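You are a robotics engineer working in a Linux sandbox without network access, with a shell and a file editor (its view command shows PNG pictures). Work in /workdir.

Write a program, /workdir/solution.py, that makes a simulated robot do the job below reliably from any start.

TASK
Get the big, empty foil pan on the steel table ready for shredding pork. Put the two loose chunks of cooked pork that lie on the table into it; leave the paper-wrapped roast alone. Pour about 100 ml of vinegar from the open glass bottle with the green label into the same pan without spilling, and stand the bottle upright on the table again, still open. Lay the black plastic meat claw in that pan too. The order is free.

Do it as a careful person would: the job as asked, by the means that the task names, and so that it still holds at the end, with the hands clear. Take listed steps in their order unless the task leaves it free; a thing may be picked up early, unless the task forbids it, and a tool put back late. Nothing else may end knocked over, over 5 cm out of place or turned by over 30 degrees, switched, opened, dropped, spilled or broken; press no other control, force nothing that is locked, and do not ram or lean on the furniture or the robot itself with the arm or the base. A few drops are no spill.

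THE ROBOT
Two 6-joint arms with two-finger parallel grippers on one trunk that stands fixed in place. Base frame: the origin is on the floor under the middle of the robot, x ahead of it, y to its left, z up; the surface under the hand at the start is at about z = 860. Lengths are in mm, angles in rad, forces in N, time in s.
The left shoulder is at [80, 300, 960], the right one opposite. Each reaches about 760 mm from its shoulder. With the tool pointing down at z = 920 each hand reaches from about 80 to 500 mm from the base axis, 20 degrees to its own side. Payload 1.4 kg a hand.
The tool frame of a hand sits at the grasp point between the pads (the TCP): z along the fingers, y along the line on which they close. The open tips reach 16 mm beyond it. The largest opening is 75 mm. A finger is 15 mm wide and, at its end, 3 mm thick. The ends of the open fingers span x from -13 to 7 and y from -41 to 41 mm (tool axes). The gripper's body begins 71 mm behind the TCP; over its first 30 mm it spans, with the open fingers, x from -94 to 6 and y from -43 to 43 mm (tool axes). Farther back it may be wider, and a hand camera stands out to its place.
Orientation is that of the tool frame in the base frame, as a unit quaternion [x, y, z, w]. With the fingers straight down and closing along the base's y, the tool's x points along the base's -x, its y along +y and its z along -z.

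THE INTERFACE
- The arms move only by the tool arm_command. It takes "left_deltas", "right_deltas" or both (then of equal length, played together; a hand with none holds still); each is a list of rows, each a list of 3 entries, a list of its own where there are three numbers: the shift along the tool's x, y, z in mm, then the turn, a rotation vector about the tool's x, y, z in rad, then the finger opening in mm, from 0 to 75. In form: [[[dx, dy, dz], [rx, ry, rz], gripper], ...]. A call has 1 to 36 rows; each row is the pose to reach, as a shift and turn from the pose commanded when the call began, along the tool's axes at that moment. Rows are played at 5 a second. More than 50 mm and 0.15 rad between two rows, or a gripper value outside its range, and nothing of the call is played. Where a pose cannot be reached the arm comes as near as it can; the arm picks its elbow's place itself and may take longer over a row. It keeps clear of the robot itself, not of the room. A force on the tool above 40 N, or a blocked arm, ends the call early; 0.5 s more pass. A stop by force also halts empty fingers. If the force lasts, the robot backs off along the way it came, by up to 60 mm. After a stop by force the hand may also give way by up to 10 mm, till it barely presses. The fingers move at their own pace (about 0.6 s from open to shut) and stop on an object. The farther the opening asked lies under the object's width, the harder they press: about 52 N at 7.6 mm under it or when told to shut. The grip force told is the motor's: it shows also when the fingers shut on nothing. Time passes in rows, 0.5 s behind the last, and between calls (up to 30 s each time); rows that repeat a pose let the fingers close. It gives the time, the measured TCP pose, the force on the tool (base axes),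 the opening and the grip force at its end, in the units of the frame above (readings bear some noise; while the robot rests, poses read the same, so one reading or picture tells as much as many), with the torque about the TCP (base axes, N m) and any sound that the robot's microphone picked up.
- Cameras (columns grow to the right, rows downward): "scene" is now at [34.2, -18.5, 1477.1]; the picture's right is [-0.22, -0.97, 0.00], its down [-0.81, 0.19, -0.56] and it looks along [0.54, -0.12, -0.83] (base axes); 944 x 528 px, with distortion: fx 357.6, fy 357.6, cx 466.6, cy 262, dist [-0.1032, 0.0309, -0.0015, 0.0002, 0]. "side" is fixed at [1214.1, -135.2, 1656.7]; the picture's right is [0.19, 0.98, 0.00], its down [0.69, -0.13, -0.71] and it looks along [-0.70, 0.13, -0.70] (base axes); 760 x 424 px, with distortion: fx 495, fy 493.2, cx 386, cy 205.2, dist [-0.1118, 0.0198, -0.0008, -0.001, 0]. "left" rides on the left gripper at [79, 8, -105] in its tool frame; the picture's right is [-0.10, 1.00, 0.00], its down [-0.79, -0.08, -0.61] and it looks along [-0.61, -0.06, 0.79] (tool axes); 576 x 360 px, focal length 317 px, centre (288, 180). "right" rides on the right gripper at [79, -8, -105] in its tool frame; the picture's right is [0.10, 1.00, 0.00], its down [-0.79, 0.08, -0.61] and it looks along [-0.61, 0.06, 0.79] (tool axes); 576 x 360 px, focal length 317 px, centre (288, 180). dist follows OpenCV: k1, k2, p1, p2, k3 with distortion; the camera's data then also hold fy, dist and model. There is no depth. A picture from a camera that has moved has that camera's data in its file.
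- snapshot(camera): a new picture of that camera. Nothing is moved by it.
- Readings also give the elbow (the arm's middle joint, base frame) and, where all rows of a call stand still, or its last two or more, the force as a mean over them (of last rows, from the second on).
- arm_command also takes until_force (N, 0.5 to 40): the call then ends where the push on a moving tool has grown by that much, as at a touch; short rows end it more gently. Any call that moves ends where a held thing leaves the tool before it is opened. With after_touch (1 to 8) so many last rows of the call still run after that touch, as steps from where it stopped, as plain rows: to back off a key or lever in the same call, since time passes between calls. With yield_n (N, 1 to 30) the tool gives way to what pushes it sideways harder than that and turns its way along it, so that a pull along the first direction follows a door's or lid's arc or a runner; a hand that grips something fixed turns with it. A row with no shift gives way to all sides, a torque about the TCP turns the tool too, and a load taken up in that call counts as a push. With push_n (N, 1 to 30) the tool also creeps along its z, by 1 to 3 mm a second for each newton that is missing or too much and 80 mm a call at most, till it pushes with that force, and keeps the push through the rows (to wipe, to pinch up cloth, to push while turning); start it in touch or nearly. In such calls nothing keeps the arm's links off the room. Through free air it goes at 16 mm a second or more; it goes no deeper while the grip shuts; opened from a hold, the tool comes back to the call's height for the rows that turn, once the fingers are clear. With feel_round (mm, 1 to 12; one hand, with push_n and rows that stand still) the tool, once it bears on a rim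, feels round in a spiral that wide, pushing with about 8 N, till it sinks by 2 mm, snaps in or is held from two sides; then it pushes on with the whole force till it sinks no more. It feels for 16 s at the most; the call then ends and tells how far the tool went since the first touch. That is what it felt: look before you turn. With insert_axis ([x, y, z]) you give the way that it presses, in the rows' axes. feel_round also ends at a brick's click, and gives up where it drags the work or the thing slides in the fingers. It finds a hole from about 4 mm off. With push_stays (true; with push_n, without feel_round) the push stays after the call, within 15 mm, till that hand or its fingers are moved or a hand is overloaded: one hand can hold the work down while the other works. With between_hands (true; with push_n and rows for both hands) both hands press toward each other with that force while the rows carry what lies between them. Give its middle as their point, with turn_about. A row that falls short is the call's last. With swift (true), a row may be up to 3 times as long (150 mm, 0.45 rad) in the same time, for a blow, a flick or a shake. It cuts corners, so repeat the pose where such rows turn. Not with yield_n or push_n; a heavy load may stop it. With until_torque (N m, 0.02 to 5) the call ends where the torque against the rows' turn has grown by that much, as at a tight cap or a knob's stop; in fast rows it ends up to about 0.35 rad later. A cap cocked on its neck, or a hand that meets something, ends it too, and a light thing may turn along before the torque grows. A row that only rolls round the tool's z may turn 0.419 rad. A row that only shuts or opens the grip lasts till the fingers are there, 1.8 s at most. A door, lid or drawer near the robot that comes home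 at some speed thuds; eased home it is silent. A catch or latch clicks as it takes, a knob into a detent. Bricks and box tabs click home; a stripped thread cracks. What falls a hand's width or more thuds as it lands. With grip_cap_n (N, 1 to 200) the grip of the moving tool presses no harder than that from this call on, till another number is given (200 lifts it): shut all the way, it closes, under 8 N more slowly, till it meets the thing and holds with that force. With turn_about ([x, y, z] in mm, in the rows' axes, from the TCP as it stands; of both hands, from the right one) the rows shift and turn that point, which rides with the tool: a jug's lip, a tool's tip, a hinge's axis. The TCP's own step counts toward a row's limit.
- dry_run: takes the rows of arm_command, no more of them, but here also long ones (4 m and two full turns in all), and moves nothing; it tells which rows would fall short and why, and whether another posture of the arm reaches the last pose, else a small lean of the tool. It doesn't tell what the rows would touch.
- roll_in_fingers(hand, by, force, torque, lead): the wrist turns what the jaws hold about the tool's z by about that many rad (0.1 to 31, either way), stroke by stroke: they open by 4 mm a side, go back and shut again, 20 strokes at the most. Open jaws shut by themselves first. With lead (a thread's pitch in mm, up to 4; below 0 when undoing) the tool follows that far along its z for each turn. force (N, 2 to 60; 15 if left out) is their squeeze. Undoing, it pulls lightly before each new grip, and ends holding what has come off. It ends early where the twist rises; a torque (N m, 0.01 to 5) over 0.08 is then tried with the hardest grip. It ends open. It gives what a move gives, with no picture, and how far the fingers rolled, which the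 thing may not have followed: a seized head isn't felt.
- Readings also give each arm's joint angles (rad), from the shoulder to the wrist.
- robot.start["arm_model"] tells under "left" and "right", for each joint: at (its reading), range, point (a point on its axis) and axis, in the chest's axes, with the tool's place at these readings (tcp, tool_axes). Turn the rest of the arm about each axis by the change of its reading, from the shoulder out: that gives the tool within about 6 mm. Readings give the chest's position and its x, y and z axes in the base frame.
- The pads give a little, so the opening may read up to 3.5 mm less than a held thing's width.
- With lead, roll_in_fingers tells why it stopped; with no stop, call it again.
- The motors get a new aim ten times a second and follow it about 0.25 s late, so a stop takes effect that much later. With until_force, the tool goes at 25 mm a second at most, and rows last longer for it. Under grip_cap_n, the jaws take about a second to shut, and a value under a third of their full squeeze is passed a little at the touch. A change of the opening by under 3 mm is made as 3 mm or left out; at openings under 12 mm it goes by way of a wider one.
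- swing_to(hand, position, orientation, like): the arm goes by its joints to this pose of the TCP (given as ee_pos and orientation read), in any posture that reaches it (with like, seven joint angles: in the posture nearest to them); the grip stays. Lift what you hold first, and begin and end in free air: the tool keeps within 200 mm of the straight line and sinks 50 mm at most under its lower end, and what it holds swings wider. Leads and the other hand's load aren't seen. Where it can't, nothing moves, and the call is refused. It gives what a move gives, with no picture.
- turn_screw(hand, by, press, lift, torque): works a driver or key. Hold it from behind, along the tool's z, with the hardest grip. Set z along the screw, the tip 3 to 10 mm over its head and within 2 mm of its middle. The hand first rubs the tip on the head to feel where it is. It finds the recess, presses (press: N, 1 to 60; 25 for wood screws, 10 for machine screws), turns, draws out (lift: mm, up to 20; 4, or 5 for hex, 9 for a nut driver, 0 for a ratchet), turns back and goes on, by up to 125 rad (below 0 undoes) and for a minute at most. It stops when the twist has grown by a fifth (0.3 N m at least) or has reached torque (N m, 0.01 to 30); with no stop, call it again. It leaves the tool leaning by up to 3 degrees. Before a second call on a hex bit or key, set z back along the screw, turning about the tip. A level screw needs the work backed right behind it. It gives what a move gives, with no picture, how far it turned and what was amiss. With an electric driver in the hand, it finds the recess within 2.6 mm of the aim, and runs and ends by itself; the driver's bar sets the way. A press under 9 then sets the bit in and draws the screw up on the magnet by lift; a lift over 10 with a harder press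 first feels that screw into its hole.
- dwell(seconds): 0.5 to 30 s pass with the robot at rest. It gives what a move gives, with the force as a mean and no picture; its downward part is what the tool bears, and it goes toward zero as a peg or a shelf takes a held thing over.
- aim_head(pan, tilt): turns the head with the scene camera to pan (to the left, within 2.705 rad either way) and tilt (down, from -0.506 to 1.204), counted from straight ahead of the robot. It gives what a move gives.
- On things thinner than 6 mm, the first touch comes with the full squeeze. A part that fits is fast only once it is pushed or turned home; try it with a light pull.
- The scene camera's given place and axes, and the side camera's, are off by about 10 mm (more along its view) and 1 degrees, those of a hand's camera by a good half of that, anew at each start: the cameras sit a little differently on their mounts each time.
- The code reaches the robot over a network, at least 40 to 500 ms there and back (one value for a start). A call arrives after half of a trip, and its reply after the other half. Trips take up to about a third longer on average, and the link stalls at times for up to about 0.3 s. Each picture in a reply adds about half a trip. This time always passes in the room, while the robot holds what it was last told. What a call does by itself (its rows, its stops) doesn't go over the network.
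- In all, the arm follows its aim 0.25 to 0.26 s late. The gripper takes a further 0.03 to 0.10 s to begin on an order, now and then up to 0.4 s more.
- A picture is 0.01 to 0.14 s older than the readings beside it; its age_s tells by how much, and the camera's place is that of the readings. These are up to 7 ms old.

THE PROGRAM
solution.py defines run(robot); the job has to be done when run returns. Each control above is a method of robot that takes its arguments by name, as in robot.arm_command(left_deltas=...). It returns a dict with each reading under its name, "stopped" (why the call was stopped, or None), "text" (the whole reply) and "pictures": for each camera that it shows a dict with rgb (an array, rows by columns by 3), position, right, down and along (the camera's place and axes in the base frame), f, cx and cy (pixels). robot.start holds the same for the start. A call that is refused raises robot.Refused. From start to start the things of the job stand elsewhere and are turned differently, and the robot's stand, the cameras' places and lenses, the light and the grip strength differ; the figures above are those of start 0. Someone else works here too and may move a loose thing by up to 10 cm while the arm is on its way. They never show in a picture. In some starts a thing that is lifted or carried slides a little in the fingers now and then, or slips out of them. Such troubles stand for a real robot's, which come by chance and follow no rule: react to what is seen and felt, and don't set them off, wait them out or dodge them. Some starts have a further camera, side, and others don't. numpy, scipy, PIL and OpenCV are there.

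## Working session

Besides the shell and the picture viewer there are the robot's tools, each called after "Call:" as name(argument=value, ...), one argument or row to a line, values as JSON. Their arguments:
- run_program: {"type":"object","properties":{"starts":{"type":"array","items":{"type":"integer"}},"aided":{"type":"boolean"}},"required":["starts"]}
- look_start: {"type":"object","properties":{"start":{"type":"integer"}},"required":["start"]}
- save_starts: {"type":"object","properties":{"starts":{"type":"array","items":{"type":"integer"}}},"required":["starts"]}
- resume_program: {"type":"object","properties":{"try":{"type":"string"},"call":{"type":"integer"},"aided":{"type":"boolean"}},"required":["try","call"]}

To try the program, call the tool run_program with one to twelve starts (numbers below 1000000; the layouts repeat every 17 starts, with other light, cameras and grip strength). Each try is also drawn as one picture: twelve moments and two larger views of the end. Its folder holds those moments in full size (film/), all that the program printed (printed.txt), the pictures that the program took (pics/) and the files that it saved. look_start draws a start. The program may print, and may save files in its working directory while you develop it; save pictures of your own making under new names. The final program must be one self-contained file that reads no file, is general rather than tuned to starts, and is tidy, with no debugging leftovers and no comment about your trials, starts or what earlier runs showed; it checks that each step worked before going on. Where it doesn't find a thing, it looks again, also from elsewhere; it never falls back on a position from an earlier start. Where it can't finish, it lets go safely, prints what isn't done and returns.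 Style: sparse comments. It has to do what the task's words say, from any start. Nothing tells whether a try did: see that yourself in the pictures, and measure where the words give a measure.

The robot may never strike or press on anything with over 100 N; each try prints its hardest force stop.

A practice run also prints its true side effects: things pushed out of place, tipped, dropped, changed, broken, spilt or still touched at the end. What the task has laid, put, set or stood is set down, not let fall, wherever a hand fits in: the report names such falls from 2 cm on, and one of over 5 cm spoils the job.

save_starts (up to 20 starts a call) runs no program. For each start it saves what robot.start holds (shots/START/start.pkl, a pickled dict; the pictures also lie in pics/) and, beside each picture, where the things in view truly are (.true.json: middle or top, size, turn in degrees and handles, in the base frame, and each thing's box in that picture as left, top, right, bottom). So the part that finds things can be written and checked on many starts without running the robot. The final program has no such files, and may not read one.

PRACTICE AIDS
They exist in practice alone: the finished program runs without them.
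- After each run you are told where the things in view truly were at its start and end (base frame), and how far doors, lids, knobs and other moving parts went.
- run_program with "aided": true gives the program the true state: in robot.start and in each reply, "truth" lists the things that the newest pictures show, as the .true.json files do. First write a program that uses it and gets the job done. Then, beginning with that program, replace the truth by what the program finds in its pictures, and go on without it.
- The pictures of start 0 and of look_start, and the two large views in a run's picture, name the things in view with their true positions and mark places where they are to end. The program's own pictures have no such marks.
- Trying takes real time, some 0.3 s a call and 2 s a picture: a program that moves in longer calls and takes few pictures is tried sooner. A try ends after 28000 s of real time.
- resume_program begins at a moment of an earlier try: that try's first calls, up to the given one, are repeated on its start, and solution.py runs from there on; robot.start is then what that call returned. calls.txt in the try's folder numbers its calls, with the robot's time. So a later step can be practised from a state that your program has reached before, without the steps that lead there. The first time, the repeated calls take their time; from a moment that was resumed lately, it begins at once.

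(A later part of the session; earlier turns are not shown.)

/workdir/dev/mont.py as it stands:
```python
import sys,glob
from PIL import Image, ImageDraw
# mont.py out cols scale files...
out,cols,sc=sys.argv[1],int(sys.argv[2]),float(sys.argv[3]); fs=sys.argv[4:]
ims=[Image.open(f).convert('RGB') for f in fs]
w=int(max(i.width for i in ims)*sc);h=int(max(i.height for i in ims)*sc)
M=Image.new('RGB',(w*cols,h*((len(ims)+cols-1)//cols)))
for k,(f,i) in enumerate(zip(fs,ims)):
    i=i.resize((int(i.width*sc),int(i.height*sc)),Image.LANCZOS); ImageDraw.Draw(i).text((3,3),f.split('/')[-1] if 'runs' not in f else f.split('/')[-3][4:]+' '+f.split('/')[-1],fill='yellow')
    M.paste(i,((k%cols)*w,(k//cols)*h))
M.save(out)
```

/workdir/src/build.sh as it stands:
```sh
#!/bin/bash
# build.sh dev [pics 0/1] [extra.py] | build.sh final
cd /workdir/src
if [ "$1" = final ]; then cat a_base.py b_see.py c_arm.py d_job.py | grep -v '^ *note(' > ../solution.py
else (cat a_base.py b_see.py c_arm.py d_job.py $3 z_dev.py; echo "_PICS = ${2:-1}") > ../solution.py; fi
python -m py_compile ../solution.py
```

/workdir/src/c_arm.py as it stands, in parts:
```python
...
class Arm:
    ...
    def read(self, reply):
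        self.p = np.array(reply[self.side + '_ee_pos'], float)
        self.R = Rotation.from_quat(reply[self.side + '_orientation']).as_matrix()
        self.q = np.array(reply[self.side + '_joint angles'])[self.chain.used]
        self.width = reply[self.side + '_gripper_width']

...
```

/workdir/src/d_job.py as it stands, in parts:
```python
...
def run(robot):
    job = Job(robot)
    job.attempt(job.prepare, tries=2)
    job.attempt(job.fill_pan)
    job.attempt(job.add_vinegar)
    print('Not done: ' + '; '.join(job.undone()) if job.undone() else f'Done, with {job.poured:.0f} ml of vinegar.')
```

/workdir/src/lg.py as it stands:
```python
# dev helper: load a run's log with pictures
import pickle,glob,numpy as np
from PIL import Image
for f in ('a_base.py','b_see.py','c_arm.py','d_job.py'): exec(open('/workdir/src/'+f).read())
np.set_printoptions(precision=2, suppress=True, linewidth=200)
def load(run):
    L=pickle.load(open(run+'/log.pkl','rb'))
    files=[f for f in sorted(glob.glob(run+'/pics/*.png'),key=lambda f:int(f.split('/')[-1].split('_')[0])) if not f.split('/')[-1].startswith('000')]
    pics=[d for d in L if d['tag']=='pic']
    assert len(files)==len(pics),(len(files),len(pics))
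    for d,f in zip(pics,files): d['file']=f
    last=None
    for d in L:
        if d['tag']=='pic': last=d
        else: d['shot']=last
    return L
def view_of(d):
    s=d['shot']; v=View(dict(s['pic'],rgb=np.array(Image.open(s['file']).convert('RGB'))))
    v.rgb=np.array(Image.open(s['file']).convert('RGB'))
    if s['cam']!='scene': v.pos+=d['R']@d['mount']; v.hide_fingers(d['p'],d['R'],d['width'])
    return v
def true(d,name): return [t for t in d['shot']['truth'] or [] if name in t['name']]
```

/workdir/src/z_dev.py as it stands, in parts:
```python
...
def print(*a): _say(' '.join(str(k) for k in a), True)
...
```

```bash
cd /workdir/src && (python t3.py 1 > /tmp/a1 & python t3.py 2 > /tmp/a2 & wait; tail -n 12 /tmp/a1; tail -n 12 /tmp/a2); ./build.sh dev 1; nproc
```

```text
0 [-11  -1] | claw m14 l12 r79 wall23 oth99 h0 [-60 -24]| pork m15 l12 r-14 wall28 oth37 h0 [-144  -48]| pork m11 l25 r1 wall27 oth27 h0 [-144   48] pour92 [100  40] 4.9s
100 [-17  23] | claw m14 l25 r90 wall33 oth99 h10 [-60   0]| pork m16 l25 r5 wall27 oth38 h10 [-156   36]| pork m16 l25 r28 wall23 oth28 h10 [-156  -60] pour96 [120 -20] 4.8s
100 [ 21 -23] | claw m14 l25 r86 wall38 oth99 h10 [-60   0]| pork m16 l25 r5 wall26 oth39 h10 [-156   48]| pork m16 l25 r17 wall24 oth23 h5 [-156  -48] pour89 [80 20] 4.8s
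100 [  5 -12] | claw m14 l25 r86 wall35 oth99 h0 [-72 -12]| pork m16 l25 r1 wall27 oth30 h10 [-156   48]| pork m16 l25 r18 wall26 oth24 h10 [-156  -48] pour95 [100  20] 5.3s
-100 [16  9] | claw m15 l12 r75 wall35 oth99 h0 [-60 -12]| pork m15 l12 r-25 wall30 oth38 h0 [-144  -48]| pork m13 l12 r-3 wall33 oth21 h0 [-144   36] pour68 [-60 -20] 5.1s
0 [18 18] pork[-59. -71.] | claw m14 l18 r88 wall32 oth99 h0 [-72 -12]| pork m15 l18 r-39 wall31 oth22 h5 [-144   48]| pork m12 l32 r9 wall23 oth25 h5 [-156  -48] pour91 [80 40] 4.7s
0 [-17  -1] claw[86. 36.] | claw m2 l32 r-71 wall27 oth99 h0 [-48  12]| pork m15 l12 r-13 wall25 oth58 h5 [-156   48]| pork m11 l17 r3 wall28 oth24 h0 [-144  -48] pour83 [100  40] 5.0s
100 [-6 -9] claw[-57.  31.] | claw m3 l17 r-80 wall33 oth99 h30 [-72  24]| pork m16 l25 r3 wall27 oth30 h10 [-156   48]| pork m15 l25 r23 wall25 oth25 h10 [-156  -48] pour97 [100   0] 5.5s
100 [-6 11] pork[-65. -18.] | claw m14 l25 r90 wall32 oth99 h0 [-72 -12]| pork m16 l25 r-0 wall32 oth26 h15 [-156   48]| pork m16 l25 r0 wall25 oth24 h9 [-156  -48] pour97 [100 -20] 4.8s
100 [-13 -12] pork[-55.  54.] | claw m14 l25 r-83 wall27 oth99 h20 [-60   0]| pork m15 l25 r-2 wall28 oth33 h10 [-156   36]| pork m15 l25 r24 wall26 oth27 h10 [-156  -60] pour97 [100  20] 4.7s
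-100 [-2  4] pan[21. 68.] | claw m14 l18 r71 wall35 oth98 h8 [-36   0]| pork m16 l18 r-10 wall27 oth25 h0 [-108  -36]| pork m15 l18 r-22 wall27 oth23 h0 [-144   48] pour76 [-60 -20] 4.7s
-100 [-9  4] pork[-68.   5.] | claw m15 l12 r67 wall35 oth99 h0 [-60 -12]| pork m16 l12 r-14 wall28 oth33 h0 [-144   48]| pork m9 l17 r-14 wall30 oth31 h4 [-144  -48] pour67 [-60  40] 4.6s
0 [ 1 20] | claw m15 l18 r83 wall35 oth99 h0 [-60 -12]| pork m16 l18 r-13 wall32 oth26 h5 [-144   48]| pork m15 l18 r10 wall25 oth24 h5 [-144  -48] pour87 [80 40] 4.8s
100 [-20 -20] | claw m14 l18 r85 wall32 oth99 h19 [-24   0]| pork m15 l18 r-2 wall29 oth66 h15 [-156   48]| pork m15 l18 r13 wall32 oth28 h5 [-96 -48] pour91 [120  40] 4.8s
100 [-5  1] | claw m14 l25 r86 wall31 oth99 h0 [-72 -12]| pork m16 l25 r4 wall27 oth26 h10 [-156   48]| pork m16 l25 r16 wall25 oth24 h5 [-156  -48] pour97 [100   0] 4.9s
100 [16  0] | claw m14 l25 r93 wall17 oth99 h17 [-36   0]| pork m16 l25 r3 wall30 oth51 h15 [-156   48]| pork m16 l25 r21 wall35 oth23 h8 [-108  -36] pour81 [100  40] 5.5s
-100 [-23  10] | claw m15 l12 r72 wall35 oth99 h0 [-36 -12]| pork m16 l12 r-12 wall28 oth32 h0 [-108  -48]| pork m16 l12 r-27 wall29 oth26 h0 [-144   48] pour78 [-60   0] 4.9s
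0 [ 5 13] pan[93. 12.] | claw m15 l25 r-85 wall21 oth99 h22 [-60   0]| pork m16 l25 r-6 wall32 oth23 h15 [-156   36]| pork m16 l25 r11 wall24 oth30 h10 [-156  -60] pour77 [-60 -40] 4.9s
0 [-2 -1] pork[-31. -76.] | claw m14 l18 r77 wall38 oth99 h9 [-24   0]| pork m15 l18 r6 wall24 oth33 h0 [-96 -48]| pork m15 l18 r-7 wall36 oth29 h5 [-144   36] pour83 [-60  20] 5.0s
100 [-10  21] pan[48. 40.] | claw m15 l25 r-73 wall12 oth99 h24 [-48 -48]| pork m16 l25 r9 wall32 oth25 h15 [-156   24]| pork m16 l25 r29 wall13 oth21 h15 [-156  -72] pour95 [80 40] 5.2s
100 [-3 -9] pork[64. 25.] | claw m11 l25 r89 wall31 oth95 h10 [-48   0]| pork m16 l25 r3 wall32 oth45 h15 [-156   48]| pork m15 l25 r18 wall25 oth24 h5 [-156  -48] pour92 [100  40] 4.9s
100 [ 14 -22] claw[ 17. -60.] | claw m15 l25 r57 wall32 oth99 h18 [-48 -12]| pork m16 l25 r-2 wall30 oth39 h10 [-156   36]| pork m16 l25 r17 wall22 oth31 h5 [-156  -60] pour85 [80 40] 4.8s
-100 [  6 -21] claw[-88. -27.] | claw m4 l12 r67 wall35 oth99 h0 [-48 -12]| pork m16 l12 r-12 wall28 oth43 h0 [-132  -48]| pork m16 l12 r-25 wall32 oth25 h0 [-144   36] pour71 [-60 -40] 4.7s
-100 [24  5] pork[96.  2.] | claw m12 l18 r70 wall38 oth99 h0 [-48   0]| pork m14 l18 r-31 wall27 oth35 h0 [-144   48]| pork m11 l17 r-5 wall27 oth22 h0 [-120  -48] pour74 [-60 -20] 4.7s
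2
```

Call:
run_program(
  starts=[9,13,12,0],
  aided=true,
)

```text
start 9: the program ran to its end; ended at 417 s after 272 calls; force stops 0; side effects: none; picture: runs/015_start9/film.png
truly, at the start (base frame, mm): piece of pork middle [436.0, -160.0, 885.0], turned 0.0 degrees; big foil pan middle [630.0, 90.0, 900.0], turned 0.0 degrees; piece of pork middle [432.0, -280.0, 887.0], turned 0.0 degrees; condiment bottle middle [550.0, 380.0, 976.0], turned 0.0 degrees; carving table top [800.0, 350.0, 860.0], turned 0.0 degrees; meat claw middle [632.0, -166.0, 871.0], turned 8.0 degrees; lid middle [420.0, 350.0, 869.0], turned 0.0 degrees; middle table drawer middle [511.0, 350.0, 719.0], slid to 0.0 (shut 0.0, open 380.0); right table drawer middle [511.0, -340.0, 719.0], slid to 0.0 (shut 0.0, open 380.0); kitchen scale tare button middle [614.0, -425.0, 879.0], slid to -0.0 (shut 0.0, open 2.0); kitchen scale middle [700.0, -370.0, 869.0], turned -90.0 degrees
truly, at the end (base frame, mm): piece of pork middle [487.0, 54.0, 889.0], turned 2.0 degrees; big foil pan middle [628.0, 89.0, 900.0], turned 0.0 degrees; piece of pork middle [473.0, 142.0, 891.0], turned 2.0 degrees; condiment bottle middle [544.0, 381.0, 976.0], turned 7.0 degrees; carving table top [800.0, 350.0, 860.0], turned 0.0 degrees; meat claw middle [649.0, 117.0, 875.0], turned 24.0 degrees; lid middle [420.0, 350.0, 869.0], turned 0.0 degrees; kitchen scale tare button middle [614.0, -425.0, 879.0], slid to -0.0 (shut 0.0, open 2.0)
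truly, parts that move: middle table drawer slides from 0 (shut) to 380 (open) mm: 0 at the start, 0 to 0 on the way, 0 at the end; right table drawer slides from 0 (shut) to 380 (open) mm: 0 at the start, 0 to 0 on the way, 0 at the end; kitchen scale tare button slides from 0 (shut) to 2 (open) mm: -0 at the start, -0 to -0 on the way, -0 at the end
Setback: the fingers hold nothing
Setback: the bottle has slid in the fingers
Done, with 104 ml of vinegar.

start 13: the program ran to its end; ended at 358 s after 185 calls; force stops 0; side effects: none; picture: runs/015_start13/film.png
truly, at the start (base frame, mm): piece of pork middle [436.0, -160.0, 885.0], turned 0.0 degrees; big foil pan middle [630.0, 90.0, 900.0], turned 0.0 degrees; piece of pork middle [432.0, -280.0, 887.0], turned 0.0 degrees; condiment bottle middle [550.0, 380.0, 976.0], turned 0.0 degrees; carving table top [800.0, 350.0, 860.0], turned 0.0 degrees; meat claw middle [632.0, -166.0, 871.0], turned 8.0 degrees; lid middle [420.0, 350.0, 869.0], turned 0.0 degrees; middle table drawer middle [511.0, 350.0, 719.0], slid to 0.0 (shut 0.0, open 380.0); right table drawer middle [511.0, -340.0, 719.0], slid to 0.0 (shut 0.0, open 380.0); kitchen scale middle [700.0, -370.0, 869.0], turned -90.0 degrees
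truly, at the end (base frame, mm): piece of pork middle [540.0, 34.0, 889.0], turned 5.0 degrees; big foil pan middle [628.0, 89.0, 900.0], turned 0.0 degrees; piece of pork middle [451.0, 129.0, 891.0], turned -1.0 degrees; condiment bottle middle [553.0, 379.0, 976.0], turned 0.0 degrees; carving table top [800.0, 350.0, 860.0], turned 0.0 degrees; meat claw middle [664.0, 100.0, 875.0], turned 22.0 degrees; lid middle [420.0, 350.0, 869.0], turned 0.0 degrees; kitchen scale tare button middle [614.0, -425.0, 879.0], slid to -0.0 (shut 0.0, open 2.0)
truly, parts that move: middle table drawer slides from 0 (shut) to 380 (open) mm: 0 at the start, 0 to 0 on the way, 0 at the end; right table drawer slides from 0 (shut) to 380 (open) mm: 0 at the start, 0 to 0 on the way, 0 at the end; kitchen scale tare button slides from 0 (shut) to 2 (open) mm: -0 at the start, -0 to -0 on the way, -0 at the end
Done, with 94 ml of vinegar.

start 12: the program ran to its end; ended at 335 s after 201 calls; force stops 0; side effects: pork right piece8 tipped; pork right piece8 was dropped, not set down; picture: runs/015_start12/film.png
truly, at the start (base frame, mm): piece of pork middle [436.0, -360.0, 885.0], turned 0.0 degrees; big foil pan middle [630.0, -110.0, 900.0], turned 0.0 degrees; piece of pork middle [432.0, -480.0, 887.0], turned 0.0 degrees; condiment bottle middle [550.0, 180.0, 976.0], turned 0.0 degrees; carving table top [800.0, 150.0, 860.0], turned 0.0 degrees; meat claw middle [632.0, -366.0, 871.0], turned 8.0 degrees; lid middle [420.0, 150.0, 869.0], turned 0.0 degrees; middle table drawer middle [511.0, 150.0, 719.0], slid to 0.0 (shut 0.0, open 380.0); right table drawer middle [511.0, -540.0, 719.0], slid to 0.0 (shut 0.0, open 380.0)
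truly, at the end (base frame, mm): piece of pork middle [491.0, -165.0, 889.0], turned 3.0 degrees; big foil pan middle [626.0, -110.0, 900.0], turned 0.0 degrees; piece of pork middle [428.0, -507.0, 888.0], turned 32.0 degrees; condiment bottle middle [557.0, 175.0, 977.0], turned 10.0 degrees; carving table top [800.0, 150.0, 860.0], turned 0.0 degrees; meat claw middle [634.0, -133.0, 875.0], turned 6.0 degrees; lid middle [420.0, 150.0, 869.0], turned 0.0 degrees; right table drawer middle [511.0, -540.0, 719.0], slid to 0.0 (shut 0.0, open 380.0)
truly, parts that move: middle table drawer slides from 0 (shut) to 380 (open) mm: 0 at the start, 0 to 0 on the way, 0 at the end; right table drawer slides from 0 (shut) to 380 (open) mm: 0 at the start, 0 to 0 on the way, 0 at the end; kitchen scale tare button slides from 0 (shut) to 2 (open) mm: -0 at the start, -0 to -0 on the way, -0 at the end
Setback: the claw is not where it was
Setback: stopped in row 8 (right hand): the held thing left the tool; the commanded pose is now the measured one
Not done: both chunks of pork in the pan

start 0: the program ran to its end; ended at 418 s after 220 calls; force stops 0; side effects: pork right piece8 tipped; picture: runs/015_start0/film.png
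truly, at the start (base frame, mm): piece of pork middle [436.0, -260.0, 885.0], turned 0.0 degrees; big foil pan middle [630.0, -10.0, 900.0], turned 0.0 degrees; piece of pork middle [432.0, -380.0, 887.0], turned 0.0 degrees; condiment bottle middle [550.0, 280.0, 976.0], turned 0.0 degrees; carving table top [800.0, 250.0, 860.0], turned 0.0 degrees; meat claw middle [632.0, -266.0, 871.0], turned 8.0 degrees; lid middle [420.0, 250.0, 869.0], turned 0.0 degrees; middle table drawer middle [511.0, 250.0, 719.0], slid to 0.0 (shut 0.0, open 380.0); right table drawer middle [511.0, -440.0, 719.0], slid to 0.0 (shut 0.0, open 380.0); kitchen scale tare button middle [614.0, -525.0, 879.0], slid to -0.0 (shut 0.0, open 2.0); kitchen scale middle [700.0, -470.0, 869.0], turned -90.0 degrees
truly, at the end (base frame, mm): piece of pork middle [483.0, -11.0, 889.0], turned 22.0 degrees; big foil pan middle [628.0, -10.0, 900.0], turned 0.0 degrees; piece of pork middle [397.0, -382.0, 888.0], turned 131.0 degrees; condiment bottle middle [566.0, 263.0, 977.0], turned -6.0 degrees; carving table top [800.0, 250.0, 860.0], turned 0.0 degrees; meat claw middle [618.0, -11.0, 875.0], turned 6.0 degrees; lid middle [420.0, 250.0, 869.0], turned 0.0 degrees; right table drawer middle [511.0, -440.0, 719.0], slid to 0.0 (shut 0.0, open 380.0); kitchen scale tare button middle [614.0, -525.0, 879.0], slid to -0.0 (shut 0.0, open 2.0)
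truly, parts that move: middle table drawer slides from 0 (shut) to 380 (open) mm: 0 at the start, 0 to 0 on the way, 0 at the end; right table drawer slides from 0 (shut) to 380 (open) mm: 0 at the start, 0 to 0 on the way, 0 at the end; kitchen scale tare button slides from 0 (shut) to 2 (open) mm: -0 at the start, -0 to -0 on the way, -0 at the end
Setback: the pork is not where it was
Setback: the fingers hold nothing
Not done: both chunks of pork in the pan
```

```bash
cd /workdir/runs && grep -n -v -E 'gauge|bottle|sip|tilted' 015_start12/notes.txt | cut -c1-260 | sed -n 1,80p
```

```text
2:#8 t11 plans [[14.900 claw] [15.500 pork] [15.700 pork]]
3:#8 t11 place 9.683 [claw(489,-116 y-2 s0.38)]
4:#8 t11 pick claw(579,-384 y12 s0.38)
5:#11 t17 spot claw(579,-384 y12 s0.38) [claw(578,-358 y4 s0.36)] | p[ 566.  -360.3  986.4] e[0.6 0.2 0.4] r[ 0.1 -0.1  0.2] w44.1 f0 load0.000
6:#16 t22 spot claw(578,-358 y4 s0.36) [claw(579,-360 y6 s0.30)] | p[ 569.5 -355.4  920.4] e[ 0.9 -0.5 -0.6] r[-0.2  0.1 -0. ] w44.1 f0 load0.000
7:#20 t24 spot claw(579,-360 y6 s0.30) [claw(579,-372 y14 s0.29)] | p[ 570.  -357.6  919.1] e[ 0.2  0.1 -1.9] r[0.  0.3 0.2] w44.1 f0 load0.000
8:Setback: the claw is not where it was
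10:#24 t30 plans [[14.800 claw] [15.500 pork] [15.700 pork]]
11:#24 t30 place 9.481 [claw(489,-128 y12 s0.38)]
12:#24 t30 pick claw(579,-375 y6 s0.38)
13:#26 t36 spot claw(579,-375 y6 s0.38) [claw(576,-360 y6 s0.38)] | p[ 565.9 -353.5  987.4] e[-1.8 -2.1  1.4] r[-0.3 -0.1 -0.1] w44.1 f0 load0.000
14:#29 t38 spot claw(576,-360 y6 s0.38) [claw(578,-361 y6 s0.29)] | p[ 566.  -358.3  919.4] e[-1.   0.3 -1.6] r[-0.1  0.3 -0.1] w44.1 f0 load0.000
15:#32 t40 spot claw(578,-361 y6 s0.29) [claw(578,-361 y6 s0.29)] | p[ 568.7 -360.1  921.9] e[ 0.4 -0.2  0.9] r[-0.   0.  -0.2] w44.1 f0 load0.000
16:#36 t44 down  | p[ 576.6 -362.   878.4] e[-1.1 -0.8  2.4] r[ 0.1 -0.1 -0.2] w44.1 f0 load0.000
17:#38 t47 shut  | p[ 579.1 -362.1  876. ] e[ 1.4 -0.9  0. ] r[ 0.  -0.2  0. ] w21.5 f16 load0.000
18:#40 t50 lifted  | p[ 580.8 -361.2 1003.5] e[ 1.7  0.9 -7.5] r[-0.   0.2  0.1] w21.5 f16 load0.150
19:#42 t51 pan [pan(634,-115 y1 s0.49)]
20:#42 t51 place 36.901 [claw(585,-127 y7 s0.29) pork(502,-164 y10 s0.43) pork(488,-69 y82 s0.43)]
21:#42 t51 release 0 0 0 [ 585.07 -127.31  876.  ]
22:#48 t63 placed  | p[ 586.  -127.1  881.5] e[0.9 0.2 4.5] r[ 0.2 -1.  -0.1] w21.3 f17 load0.050
23:#50 t66 open  | p[ 589.2 -127.   883.2] e[4.1 0.3 6.2] r[ 0.4 -1.7 -0.1] w39.3 f0 load0.050
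25:#55 t74 plans [[15.500 pork] [15.700 pork]]
26:#55 t74 place 9.417 [pork(497,-152 y12 s0.42)]
27:#55 t74 pick pork(422,-370 y6 s0.42)
28:#57 t79 spot pork(422,-370 y6 s0.42) [pork(427,-361 y0 s0.28) pork(407,-444 y84 s0.23)] | p[ 389.  -370.8 1000.6] e[-1.6  0.   0.6] r[-0.1 -0.1 -0.5] w75.0 f0 load0.000
29:#60 t81 spot pork(427,-361 y0 s0.28) [pork(429,-359 y6 s0.32)] | p[ 415.9 -357.8  941. ] e[-0.5  0.2 -1. ] r[-0.2  0.1  0.1] w75.0 f0 load0.000
30:#64 t84 spot pork(429,-359 y6 s0.32) [pork(430,-363 y0 s0.32)] | p[ 418.4 -357.2  940.2] e[-0.2 -0.1 -1.8] r[0.1 0.2 0.2] w75.0 f0 load0.000
31:#67 t87 down  | p[ 429.4 -362.9  890.6] e[-0.6  0.1  0.6] r[ 0.  -0.3 -0.5] w75.0 f0 load0.000
32:#69 t91 shut  | p[ 429.2 -363.4  889.4] e[-0.8 -0.4 -0.6] r[ 0.1 -0.  -0.6] w53.6 f8 load0.000
33:#71 t93 lifted  | p[ 427.  -363.4 1019.6] e[-2.2  0.  -4.8] r[ 0.1  0.3 -0.6] w53.6 f8 load0.150
34:#73 t94 pan [pan(629,-114 y1 s0.56)]
35:#73 t94 place 24.328 [pork(485,-164 y4 s0.32) pork(484,-68 y82 s0.43)]
36:#73 t94 release 0 0 0 [ 484.99 -163.71  889.4 ]
37:#77 t103 placed  | p[ 484.6 -166.4  894.1] e[-0.4 -2.7  3.7] r[ 0.   0.1 -0.7] w53.6 f8 load0.050
38:#79 t105 open  | p[ 484.6 -166.5  894.4] e[-0.4 -2.8  4. ] r[ 0.   0.1 -0.8] w71.6 f0 load0.050
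40:#84 t113 plans [[15.500 pork]]
41:#84 t113 place 11.975 [pork(484,-80 y81 s0.42)]
42:#84 t113 pick pork(445,-502 y6 s0.42)
43:#86 t118 spot pork(445,-502 y6 s0.42) [pork(438,-479 y6 s0.45)] | p[ 411.2 -501.3 1001.4] e[-2.9 -0.4  1.4] r[-0.2 -0.3 -0.5] w74.7 f0 load0.000
44:#90 t121 spot pork(438,-479 y6 s0.45) [pork(440,-480 y6 s0.52)] | p[ 428.1 -474.   941.3] e[-0.1  0.3 -0.7] r[ 0.1  0.2 -0. ] w74.7 f0 load0.000
45:#92 t122 spot pork(440,-480 y6 s0.52) [pork(440,-479 y6 s0.54)] | p[ 430.7 -475.1  941.9] e[ 0.8 -0.1 -0.1] r[ 0.  -0.1 -0.1] w74.7 f0 load0.000
46:#98 t128 down  | p[ 439.1 -478.3  888.5] e[-0.8  1.1 -1.5] r[ 0.  -0.2 -0.1] w74.7 f0 load0.000
47:#100 t131 shut  | p[ 439.3 -477.8  887.5] e[-0.6  1.6 -2.5] r[ 0.2 -0.3 -0.1] w53.6 f8 load0.000
48:#101 TEXT stopped in row 8 (right hand): the held thing left the tool; the commanded pose is now the measured one []
49:Setback: stopped in row 8 (right hand): the held thing left the tool; the commanded pose is now the measured one
55:#116 t165 plans []
70:#148 t200 pan [pan(628,-114 y1 s0.59)]
71:#148 t200 pour at 72.934 [568.08 -74.93 860.  ] [433.08 -74.93 860.  ] -90
74:#150 t206 full 344.250 | p[ 432.   -71.2 1080.6] e[-1.1  3.7  0.6] r[0.1 0.3 0.6] w64.6 f54 load0.630
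105:#190 t317 above stand  | p[549.9 177.4 996.6] e[ 0.2  0.3 -0.7] r[-0.1 -0.4  0.1] w63.3 f47 load0.528
106:#193 t321 stood  | p[550.2 176.8 974.7] e[ 0.5 -0.3  2.4] r[-0.2 -0.9  0.1] w63.3 f46 load0.000
107:#195 t323 let go  | p[550.3 176.5 975. ] e[ 0.6 -0.6  2.7] r[-0.1 -0.9  0.2] w75.0 f0 load0.000
109:Not done: both chunks of pork in the pan
```

```bash
cd /workdir/runs && grep -n -v -E 'gauge|bottle |sip|tilted' 015_start0/notes.txt | cut -c1-260 | sed -n 1,80p
```

```text
1:#8 t12 survey [pan(632,10 y0 s0.72) pork(442,-345 y6 s0.41) pork(428,-228 y6 s0.38) claw(576,-234 y6 s0.40) bottle(555,285 y0 s0.68)]
2:#8 t12 plans [[14.500 claw] [15.800 pork] [15.900 pork]]
3:#8 t12 place 10.591 [claw(488,-3 y10 s0.40)]
4:#8 t12 pick claw(576,-234 y6 s0.40)
5:#10 t18 spot claw(576,-234 y6 s0.40) [claw(591,-268 y6 s0.39)] | p[ 559.7 -215.6  988.1] e[-0.2 -2.1  2.1] r[-0.3 -0.7  0.2] w43.9 f0 load0.000
6:#15 t23 spot claw(591,-268 y6 s0.39) [claw(588,-266 y4 s0.38)] | p[ 577.8 -269.7  919.4] e[ 1.3 -0.1 -1.6] r[ 0.2 -0.  -0. ] w43.9 f0 load0.000
7:#18 t25 spot claw(588,-266 y4 s0.38) [claw(588,-265 y4 s0.39)] | p[ 573.4 -268.7  921.2] e[-0.5 -0.9  0.2] r[ 0.2 -0.2 -0.3] w43.9 f0 load0.000
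8:#22 t29 down  | p[ 586.  -265.9  883.5] e[-2.5 -0.6  7.5] r[-0.2  0.1 -0.2] w44.2 f1 load0.000
9:#24 t32 shut  | p[ 592.7 -265.7  881.4] e[ 4.2 -0.4  5.4] r[ 0.1 -1.2 -0. ] w21.4 f17 load0.000
10:#26 t35 lifted  | p[ 593.7 -263.8 1007.4] e[ 1.   1.9 -9. ] r[-0.1 -0.5  0. ] w21.4 f18 load0.150
11:#28 t36 pan [pan(631,10 y0 s0.69)]
12:#28 t36 place 47.706 [claw(572,-2 y7 s0.39) pork(476,-39 y3 s0.38) pork(487,57 y95 s0.41)]
13:#28 t36 release 0 0 0 [571.6   -2.32 881.4 ]
14:#34 t50 placed  | p[567.3  -3.9 879.2] e[-4.3 -1.6 -3.2] r[-1.   1.8 -0.1] w21.4 f18 load0.050
15:#36 t53 open  | p[574.9  -1.3 894.1] e[ 3.3  1.  11.7] r[ 0.5 -0.7 -0.4] w39.1 f0 load0.050
16:#41 t62 survey [pan(629,11 y0 s0.71) pork(442,-348 y6 s0.42) pork(428,-228 y6 s0.39) claw(567,6 y6 s0.42) bottle(555,285 y0 s0.69)]
17:#41 t62 plans [[15.700 pork] [15.900 pork]]
18:#41 t62 place 17.442 [pork(485,22 y96 s0.39)]
19:#41 t62 pick pork(428,-228 y6 s0.39)
20:#43 t67 spot pork(428,-228 y6 s0.39) [pork(444,-263 y-6 s0.28)] | p[ 388.5 -233.9 1001.2] e[-1.8 -1.4  1.2] r[-0.3  0.1 -0.6] w75.1 f0 load0.000
21:#46 t70 spot pork(444,-263 y-6 s0.28) [] | p[ 426.6 -263.7  941.2] e[-0.2 -1.1 -0.8] r[ 0.   0.3 -0.1] w75.1 f0 load0.000
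22:Setback: the pork is not where it was
23:#50 t76 survey [pan(629,11 y0 s0.72) pork(442,-348 y6 s0.42) pork(515,-212 y12 s0.33) claw(567,6 y6 s0.42) bottle(555,285 y0 s0.68)]
24:#50 t76 plans [[15.700 pork] [9.400 pork]]
25:#50 t76 place 14.350 [pork(485,10 y91 s0.42)]
26:#50 t76 pick pork(442,-348 y6 s0.42)
27:#52 t82 spot pork(442,-348 y6 s0.42) [pork(449,-388 y0 s0.45)] | p[ 403.2 -348.9 1000.2] e[-2.  -0.3  0.2] r[-0.1  0.1 -0.2] w75.1 f0 load0.000
28:#55 t84 spot pork(449,-388 y0 s0.45) [pork(444,-388 y0 s0.51)] | p[ 432.2 -383.4  940.5] e[-0.1  0.3 -1.5] r[-0.1  0.   0.4] w75.1 f0 load0.000
29:#59 t87 spot pork(444,-388 y0 s0.51) [pork(445,-388 y0 s0.50)] | p[ 427.3 -384.3  942.8] e[ 0.  -0.6  0.8] r[-0.2 -0.1 -0.3] w75.1 f0 load0.000
30:#62 t91 down  | p[ 445.7 -388.4  889.4] e[ 0.7 -0.9 -0.6] r[-0.1  0.  -0.2] w75.1 f0 load0.000
31:#64 t95 shut  | p[ 445.3 -387.5  888.1] e[ 0.3  0.  -1.9] r[ 0.2 -0.1 -0. ] w53.7 f8 load0.000
32:#65 TEXT stopped in row 7 (right hand): the held thing left the tool; the commanded pose is now the measured one []
33:Setback: the fingers hold nothing
34:#72 t106 survey [pan(629,11 y0 s0.72) pork(515,-212 y12 s0.33) claw(567,6 y6 s0.42) bottle(555,285 y0 s0.69)]
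35:#74 t109 survey [pan(629,11 y0 s0.72) pork(515,-212 y12 s0.33) claw(567,6 y6 s0.42) bottle(555,285 y0 s0.69)]
36:#76 t112 survey [pan(629,11 y0 s0.72) pork(515,-212 y12 s0.33) claw(567,6 y6 s0.42) bottle(555,285 y0 s0.69)]
37:#79 t120 survey [pan(629,11 y0 s0.72) pork(515,-212 y12 s0.33) claw(567,6 y6 s0.42) bottle(555,285 y0 s0.69)]
38:#82 t129 survey [pan(629,11 y0 s0.72) pork(515,-212 y12 s0.33) claw(567,6 y6 s0.42) bottle(555,285 y0 s0.69)]
39:#82 t129 plans [[9.500 pork]]
40:#82 t129 place 16.517 [pork(485,-26 y32 s0.33)]
41:#82 t129 pick pork(515,-212 y12 s0.33)
42:#84 t133 spot pork(515,-212 y12 s0.33) [pork(536,-247 y-6 s0.29)] | p[ 478.1 -230.  1000.2] e[-1.6 -2.1  0.2] r[-0.3 -0.2 -0.4] w74.8 f0 load0.000
43:#87 t136 spot pork(536,-247 y-6 s0.29) [pork(529,-249 y0 s0.26)] | p[ 519.2 -258.1  941.8] e[ 0.1 -0.8 -0.2] r[ 0.1  0.1 -0.2] w74.8 f0 load0.000
44:#91 t139 spot pork(529,-249 y0 s0.26) [pork(530,-250 y0 s0.27)] | p[ 513.3 -262.2  942.9] e[ 0.  -0.7  0.9] r[-0.1  0.2  0.2] w74.8 f0 load0.000
45:#94 t143 down  | p[ 530.  -248.1  889.5] e[ 0.3  2.2 -0.5] r[ 0.3 -0.4  0.2] w75.1 f0 load0.000
46:#96 t146 shut  | p[ 529.7 -246.9  888.1] e[ 0.   3.4 -1.9] r[ 0.6 -0.2 -0. ] w58.8 f10 load0.000
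47:#98 t149 lifted  | p[ 531.3 -247.1 1019.2] e[ 1.6 -0.2 -3.9] r[-0.1  0.   0. ] w54.4 f10 load0.150
48:#100 t150 pan [pan(628,10 y0 s0.71)]
49:#100 t150 place 19.254 [pork(473,-14 y4 s0.27)]
50:#100 t150 release 0 0 0 [473.46 -13.79 900.95]
51:#106 t161 placed  | p[478.4 -11.8 913.9] e[ 4.9  2.  11.9] r[ 1.3 -2.1 -0.4] w52.7 f10 load0.050
52:#108 t163 open  | p[478.  -11.1 914.4] e[ 4.5  2.7 12.4] r[ 1.4 -2.  -0.2] w70.7 f0 load0.050
53:#113 t172 survey [pan(629,11 y0 s0.72) pork(480,2 y24 s0.39) claw(567,6 y6 s0.42) bottle(555,285 y0 s0.68)]
54:#115 t175 survey [pan(629,11 y0 s0.72) pork(480,2 y24 s0.39) claw(567,6 y6 s0.42) bottle(555,285 y0 s0.68)]
55:#117 t177 survey [pan(629,11 y0 s0.72) pork(480,2 y24 s0.39) claw(567,6 y6 s0.42) bottle(555,285 y0 s0.68)]
56:#120 t186 survey [pan(629,11 y0 s0.72) pork(480,2 y24 s0.39) claw(567,6 y6 s0.42) bottle(555,285 y0 s0.68)]
57:#123 t194 survey [pan(629,11 y0 s0.72) pork(480,2 y24 s0.39) claw(567,6 y6 s0.42) bottle(555,285 y0 s0.68)]
58:#123 t194 plans []
73:#152 t230 pan [pan(629,11 y-1 s0.71)]
74:#152 t230 pour at 86.915 [708.46  51.06 860.  ] [581.6    4.89 860.  ] -70
77:#154 t236 full 297.000 | p[ 577.8    6.2 1085.2] e[-3.8  1.3  5.2] r[-0.2 -0.5 -0. ] w63.2 f50 load0.630
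120:#209 t399 above stand  | p[ 551.7  279.9 1003.1] e[ 0.9 -0.1  1.1] r[ 0.2 -0.6  0. ] w63.2 f50 load0.535
121:#212 t403 stood  | p[551.9 279.8 977.4] e[ 1.1 -0.2  0.4] r[ 0.2 -0.4 -0. ] w63.2 f50 load0.000
122:#214 t406 let go  | p[551.5 280.  976.3] e[ 0.7  0.  -0.7] r[-0.  -0.2 -0.1] w75.1 f0 load0.000
123:#220 t417 survey [pan(629,11 y-1 s0.67) pork(480,2 y24 s0.39) claw(567,6 y6 s0.42) bottle(567,267 y0 s0.65)]
124:Not done: both chunks of pork in the pan
```

```bash
cd /workdir/runs && sed -n 47,55p 015_start12/notes.txt | cut -c1-260; sed -n 98,110p 015_start12/calls.txt | cut -c1-300; echo; sed -n 62,72p 015_start0/calls.txt | cut -c1-300; ls 015_start12/pics | sed -n 1,60p | tr '\n' ' '; grep -h -B3 -A1 'left the tool' */notes.txt | cut -c1-200 | head -80
```

```text
#100 t131 shut  | p[ 439.3 -477.8  887.5] e[-0.6  1.6 -2.5] r[ 0.2 -0.3 -0.1] w53.6 f8 load0.000
#101 TEXT stopped in row 8 (right hand): the held thing left the tool; the commanded pose is now the measured one []
Setback: stopped in row 8 (right hand): the held thing left the tool; the commanded pose is now the measured one
#106 t143 survey [pan(628,-114 y1 s0.59) pork(478,-175 y6 s0.39) claw(576,-138 y6 s0.35) bottle(540,180 y0 s0.71)]
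#108 t146 survey [pan(628,-114 y1 s0.59) pork(478,-175 y6 s0.39) claw(576,-138 y6 s0.35) bottle(540,180 y0 s0.71)]
#110 t148 survey [pan(628,-114 y1 s0.59) pork(478,-175 y6 s0.39) claw(576,-138 y6 s0.35) bottle(540,180 y0 s0.71)]
#113 t157 survey [pan(628,-114 y1 s0.59) pork(478,-175 y6 s0.39) claw(576,-138 y6 s0.35) bottle(540,180 y0 s0.71)]
#116 t165 survey [pan(628,-114 y1 s0.59) pork(478,-175 y6 s0.39) claw(576,-138 y6 s0.35) bottle(540,180 y0 s0.71)]
#116 t165 plans []
98 128.1 s arm_command
99 131.1 s arm_command
100 131.3 s snapshot
101 135.0 s arm_command
102 138.0 s arm_command
103 138.8 s arm_command
104 142.3 s arm_command
105 143.4 s aim_head
106 143.5 s snapshot
107 146.1 s aim_head
108 146.2 s snapshot
109 148.2 s aim_head
110 148.3 s snapshot

62 91.2 s arm_command
63 94.6 s arm_command
64 94.8 s snapshot
65 97.0 s arm_command
66 98.0 s arm_command
67 98.9 s arm_command
68 101.1 s arm_command
69 102.0 s arm_command
70 105.1 s arm_command
71 106.3 s aim_head
72 106.6 s snapshot
000_left.json 000_left.png 000_right.json 000_right.png 000_scene.json 000_scene.png 000_side.json 000_side.png 003_left.json 003_left.png 007_right.json 007_right.png 009_scene.json 009_scene.png 013_right.json 013_right.png 018_right.json 018_right.png 023_right.json 023_right.png 028_scene.json 028_scene.png 031_right.json 031_right.png 034_right.json 034_right.png 037_right.json 037_right.png 045_right.json 045_right.png 047_right.json 047_right.png 049_scene.json 049_scene.png 057_right.json 057_right.png 059_right.json 059_right.png 066_scene.json 066_scene.png 068_right.json 068_right.png 072_right.json 072_right.png 077_right.json 077_right.png 083_right.json 083_right.png 085_right.json 085_right.png 087_scene.json 087_scene.png 092_right.json 092_right.png 094_right.json 094_right.png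 100_scene.json 100_scene.png 102_right.json 102_right.png #43 t53 down  | p[ 434.  -262.4  889.1] e[-0.5  0.1 -0.9] r[ 0.1 -0.1  0.1] w74.8 f0 load0.000
#44 t56 shut  | p[ 433.2 -262.2  886.3] e[-1.3  0.3 -3.7] r[0.3 0.2 0. ] w53.0 f15 load0.000
[ 427.5 -227.5  860. ] 18.0 53.0 14.6
#45 TEXT stopped in row 3 (right hand): the held thing left the tool; the commanded pose is now the measured one ['stopped in row 3 (right hand): the held thing left the tool; the commanded pose is no
--
#78 t103 spot claw(579,-358 y6 s0.30) [claw(578,-359 y6 s0.30)] | p[ 570.5 -355.   921.1] e[0.7 0.2 0.1] r[-0.2 -0.2  0.2] w43.3 f0 load0.000
#84 t109 down  | p[ 577.7 -358.6  878.7] e[-0.   0.4  2.7] r[ 0.1 -0.4 -0.1] w43.3 f0 load0.000
#86 t112 shut  | p[ 578.4 -358.8  876.7] e[0.6 0.2 0.7] r[ 0.2 -0.3  0.1] w21.3 f17 load0.000
#87 TEXT stopped in row 7 (right hand): the held thing left the tool; the commanded pose is now the measured one ['stopped in row 7 (right hand): the held thing left the tool; the commanded pose is no
Setback: stopped in row 7 (right hand): the held thing left the tool; the commanded pose is now the measured one
#92 t123 survey [pan(633,-114 y1 s0.54) pork(485,-70 y-84 s0.43) pork(485,-160 y6 s0.35) bottle(543,180 y0 s0.73)]
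--
#145 t188 bottle shut  | p[552.7 166.1 971.9] e[ 2.3 -0.8  2.7] r[-0.2 -0.5  0.3] w63.6 f55 load0.000
#146 t188 gauge [ 0.42 -0.   -0.    0.01] 0.523 32.750 0.059
#146 t188 gauge [ 0.42 -0.   -0.    0.01] 0.523 16.000 0.283
#147 TEXT stopped in row 12 (left hand): the held thing left the tool; the commanded pose is now the measured one ['stopped in row 12 (left hand): the held thing left the tool; the commanded pose is n
Setback: stopped in row 12 (left hand): the held thing left the tool; the commanded pose is now the measured one
#149 t195 let go  | p[ 550.8  159.7 1085. ] e[0.5 0.2 0.5] r[ 0.  -0.2 -0. ] w75.0 f0 load0.630
--
#177 t233 bottle shut  | p[556.3 177.4 970.6] e[2.  0.4 1.3] r[-0.  -0.3  0.2] w63.5 f56 load0.000
#178 t233 gauge [ 0.06  1.09  0.01 -0.  ] 0.526 32.500 0.031
#178 t233 gauge [ 0.06  1.09  0.01 -0.  ] 0.526 16.250 0.292
#179 TEXT stopped in row 12 (left hand): the held thing left the tool; the commanded pose is now the measured one ['stopped in row 12 (left hand): the held thing left the tool; the commanded pose is n
Setback: stopped in row 12 (left hand): the held thing left the tool; the commanded pose is now the measured one
#181 t239 let go  | p[ 555.4  171.7 1087.8] e[ 0.3 -0.1  0.3] r[-0.2  0.   0. ] w74.9 f0 load0.630
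--
#59 t87 spot pork(444,-388 y0 s0.51) [pork(445,-388 y0 s0.50)] | p[ 427.3 -384.3  942.8] e[ 0.  -0.6  0.8] r[-0.2 -0.1 -0.3] w75.1 f0 load0.000
#62 t91 down  | p[ 445.7 -388.4  889.4] e[ 0.7 -0.9 -0.6] r[-0.1  0.  -0.2] w75.1 f0 load0.000
#64 t95 shut  | p[ 445.3 -387.5  888.1] e[ 0.3  0.  -1.9] r[ 0.2 -0.1 -0. ] w53.7 f8 load0.000
#65 TEXT stopped in row 7 (right hand): the held thing left the tool; the commanded pose is now the measured one []
Setback: the fingers hold nothing
--
#92 t122 spot pork(440,-480 y6 s0.52) [pork(440,-479 y6 s0.54)] | p[ 430.7 -475.1  941.9] e[ 0.8 -0.1 -0.1] r[ 0.  -0.1 -0.1] w74.7 f0 load0.000
#98 t128 down  | p[ 439.1 -478.3  888.5] e[-0.8  1.1 -1.5] r[ 0.  -0.2 -0.1] w74.7 f0 load0.000
#100 t131 shut  | p[ 439.3 -477.8  887.5] e[-0.6  1.6 -2.5] r[ 0.2 -0.3 -0.1] w53.6 f8 load0.000
#101 TEXT stopped in row 8 (right hand): the held thing left the tool; the commanded pose is now the measured one []
Setback: stopped in row 8 (right hand): the held thing left the tool; the commanded pose is now the measured one
#106 t143 survey [pan(628,-114 y1 s0.59) pork(478,-175 y6 s0.39) claw(576,-138 y6 s0.35) bottle(540,180 y0 s0.71)]
```

View /workdir/runs/015_start12/film.png

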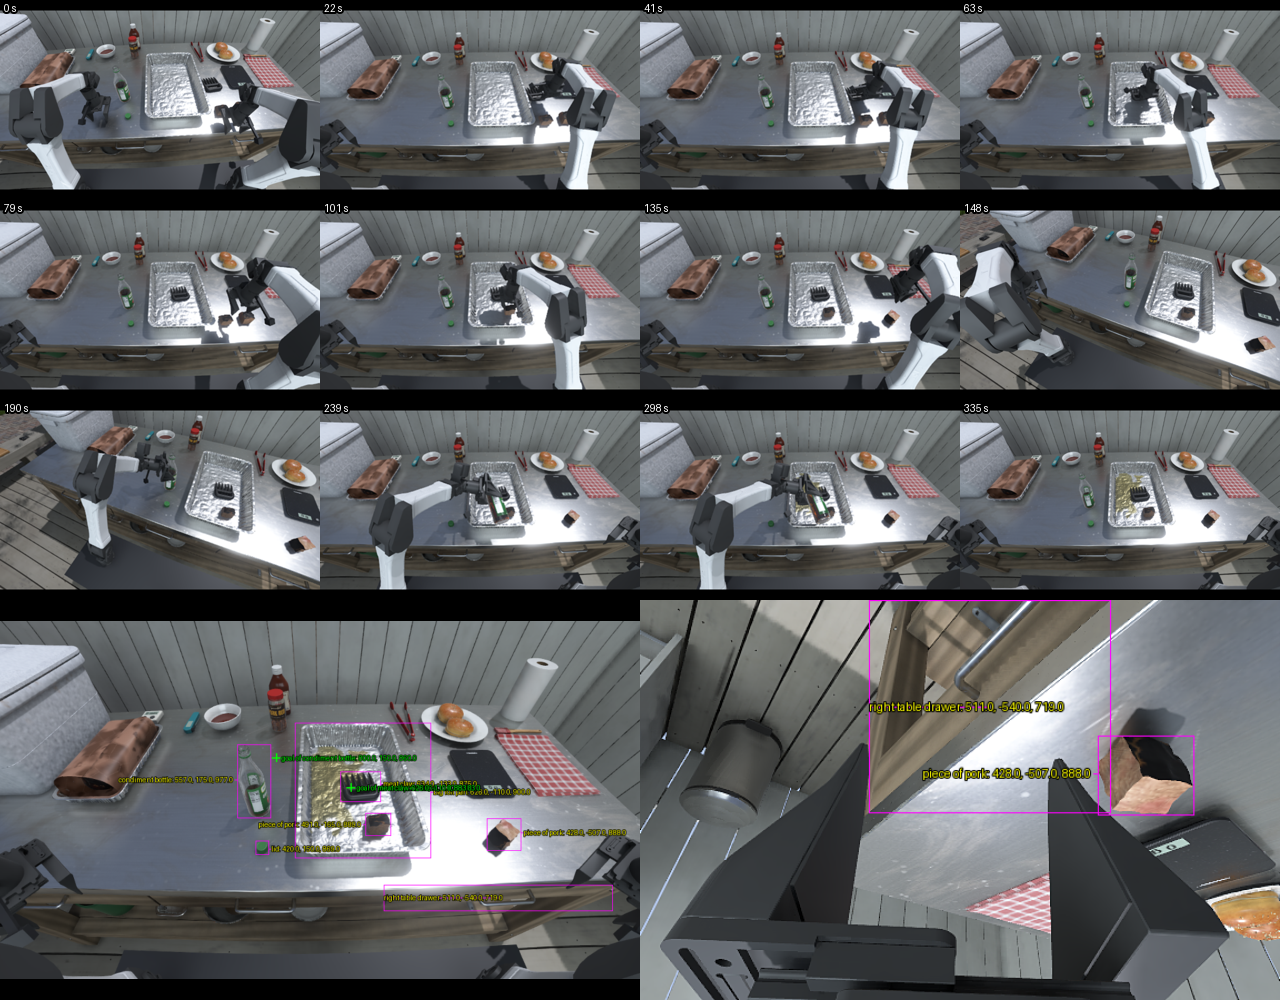

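```bash
cd /workdir/runs && python - <<'EOF'
import os,sys
os.chdir('/workdir/src'); exec(open('lg.py').read())
import subprocess
fs=[]
for r in ('015_start12','015_start0','015_start9','015_start13'):
    L=load('../runs/'+r)
    for i,d in enumerate(L):
        if d['tag']=='shut' and d['width']>40: fs.append(d['shot']['file']); print(r,d['n'],d['width'],d['p'],[ (t['middle'],t.get('size')) for t in true(d,'pork')])
subprocess.run(['python','../dev/mont.py','/tmp/m.png','3','0.75']+fs)
EOF
grep -n -B6 -A2 -E 'Setback' 015_start9/notes.txt | grep -v gauge | cut -c1-220
```

```text
58-#138 t180 bottle lifted  | p[ 556.   380.2 1021.9] e[ 5.5 -0.3 20.6] r[ 0.8 -4.2 -1.6] w65.8 f0 load0.630
61-#140 t183 bottle lifted  | p[ 552.8  381.2 1092.6] e[ 2.3  0.7 -8.7] r[-0.3  0.5 -0.5] w23.8 f59 load0.630
62:Setback: the fingers hold nothing
63-#142 t185 let go  | p[ 554.7  379.3 1134. ] e[ 4.2 -1.2 32.7] r[ 2.2 -6.4 -1.4] w74.9 f0 load0.630
64-#148 t197 survey [pan(640,105 y-0 s0.73) pork(500,160 y-6 s0.47) pork(490,68 y-6 s0.33) claw(606,117 y18 s0.35) bottle(561,402 y0 s0.76)]
--
70-#170 t221 bottle shut  | p[540.5 387.9 962.4] e[ 1.1 -0.7 -0.3] r[ 0.3  0.2 -0.1] w64.3 f60 load0.000
75-#173 t225 bottle lifted  | p[540.3 387.1 987.4] e[ -0.2  -0.8 -10. ] r[-0.3  0.5 -0.1] w64.3 f60 load0.630
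76:Setback: the bottle has slid in the fingersTraceback (most recent call last):
  File "<stdin>", line 8, in <module>
KeyError: 'middle'
```

View /tmp/m.png

```text
The path /tmp/m.png does not exist. Please provide a valid path.
```

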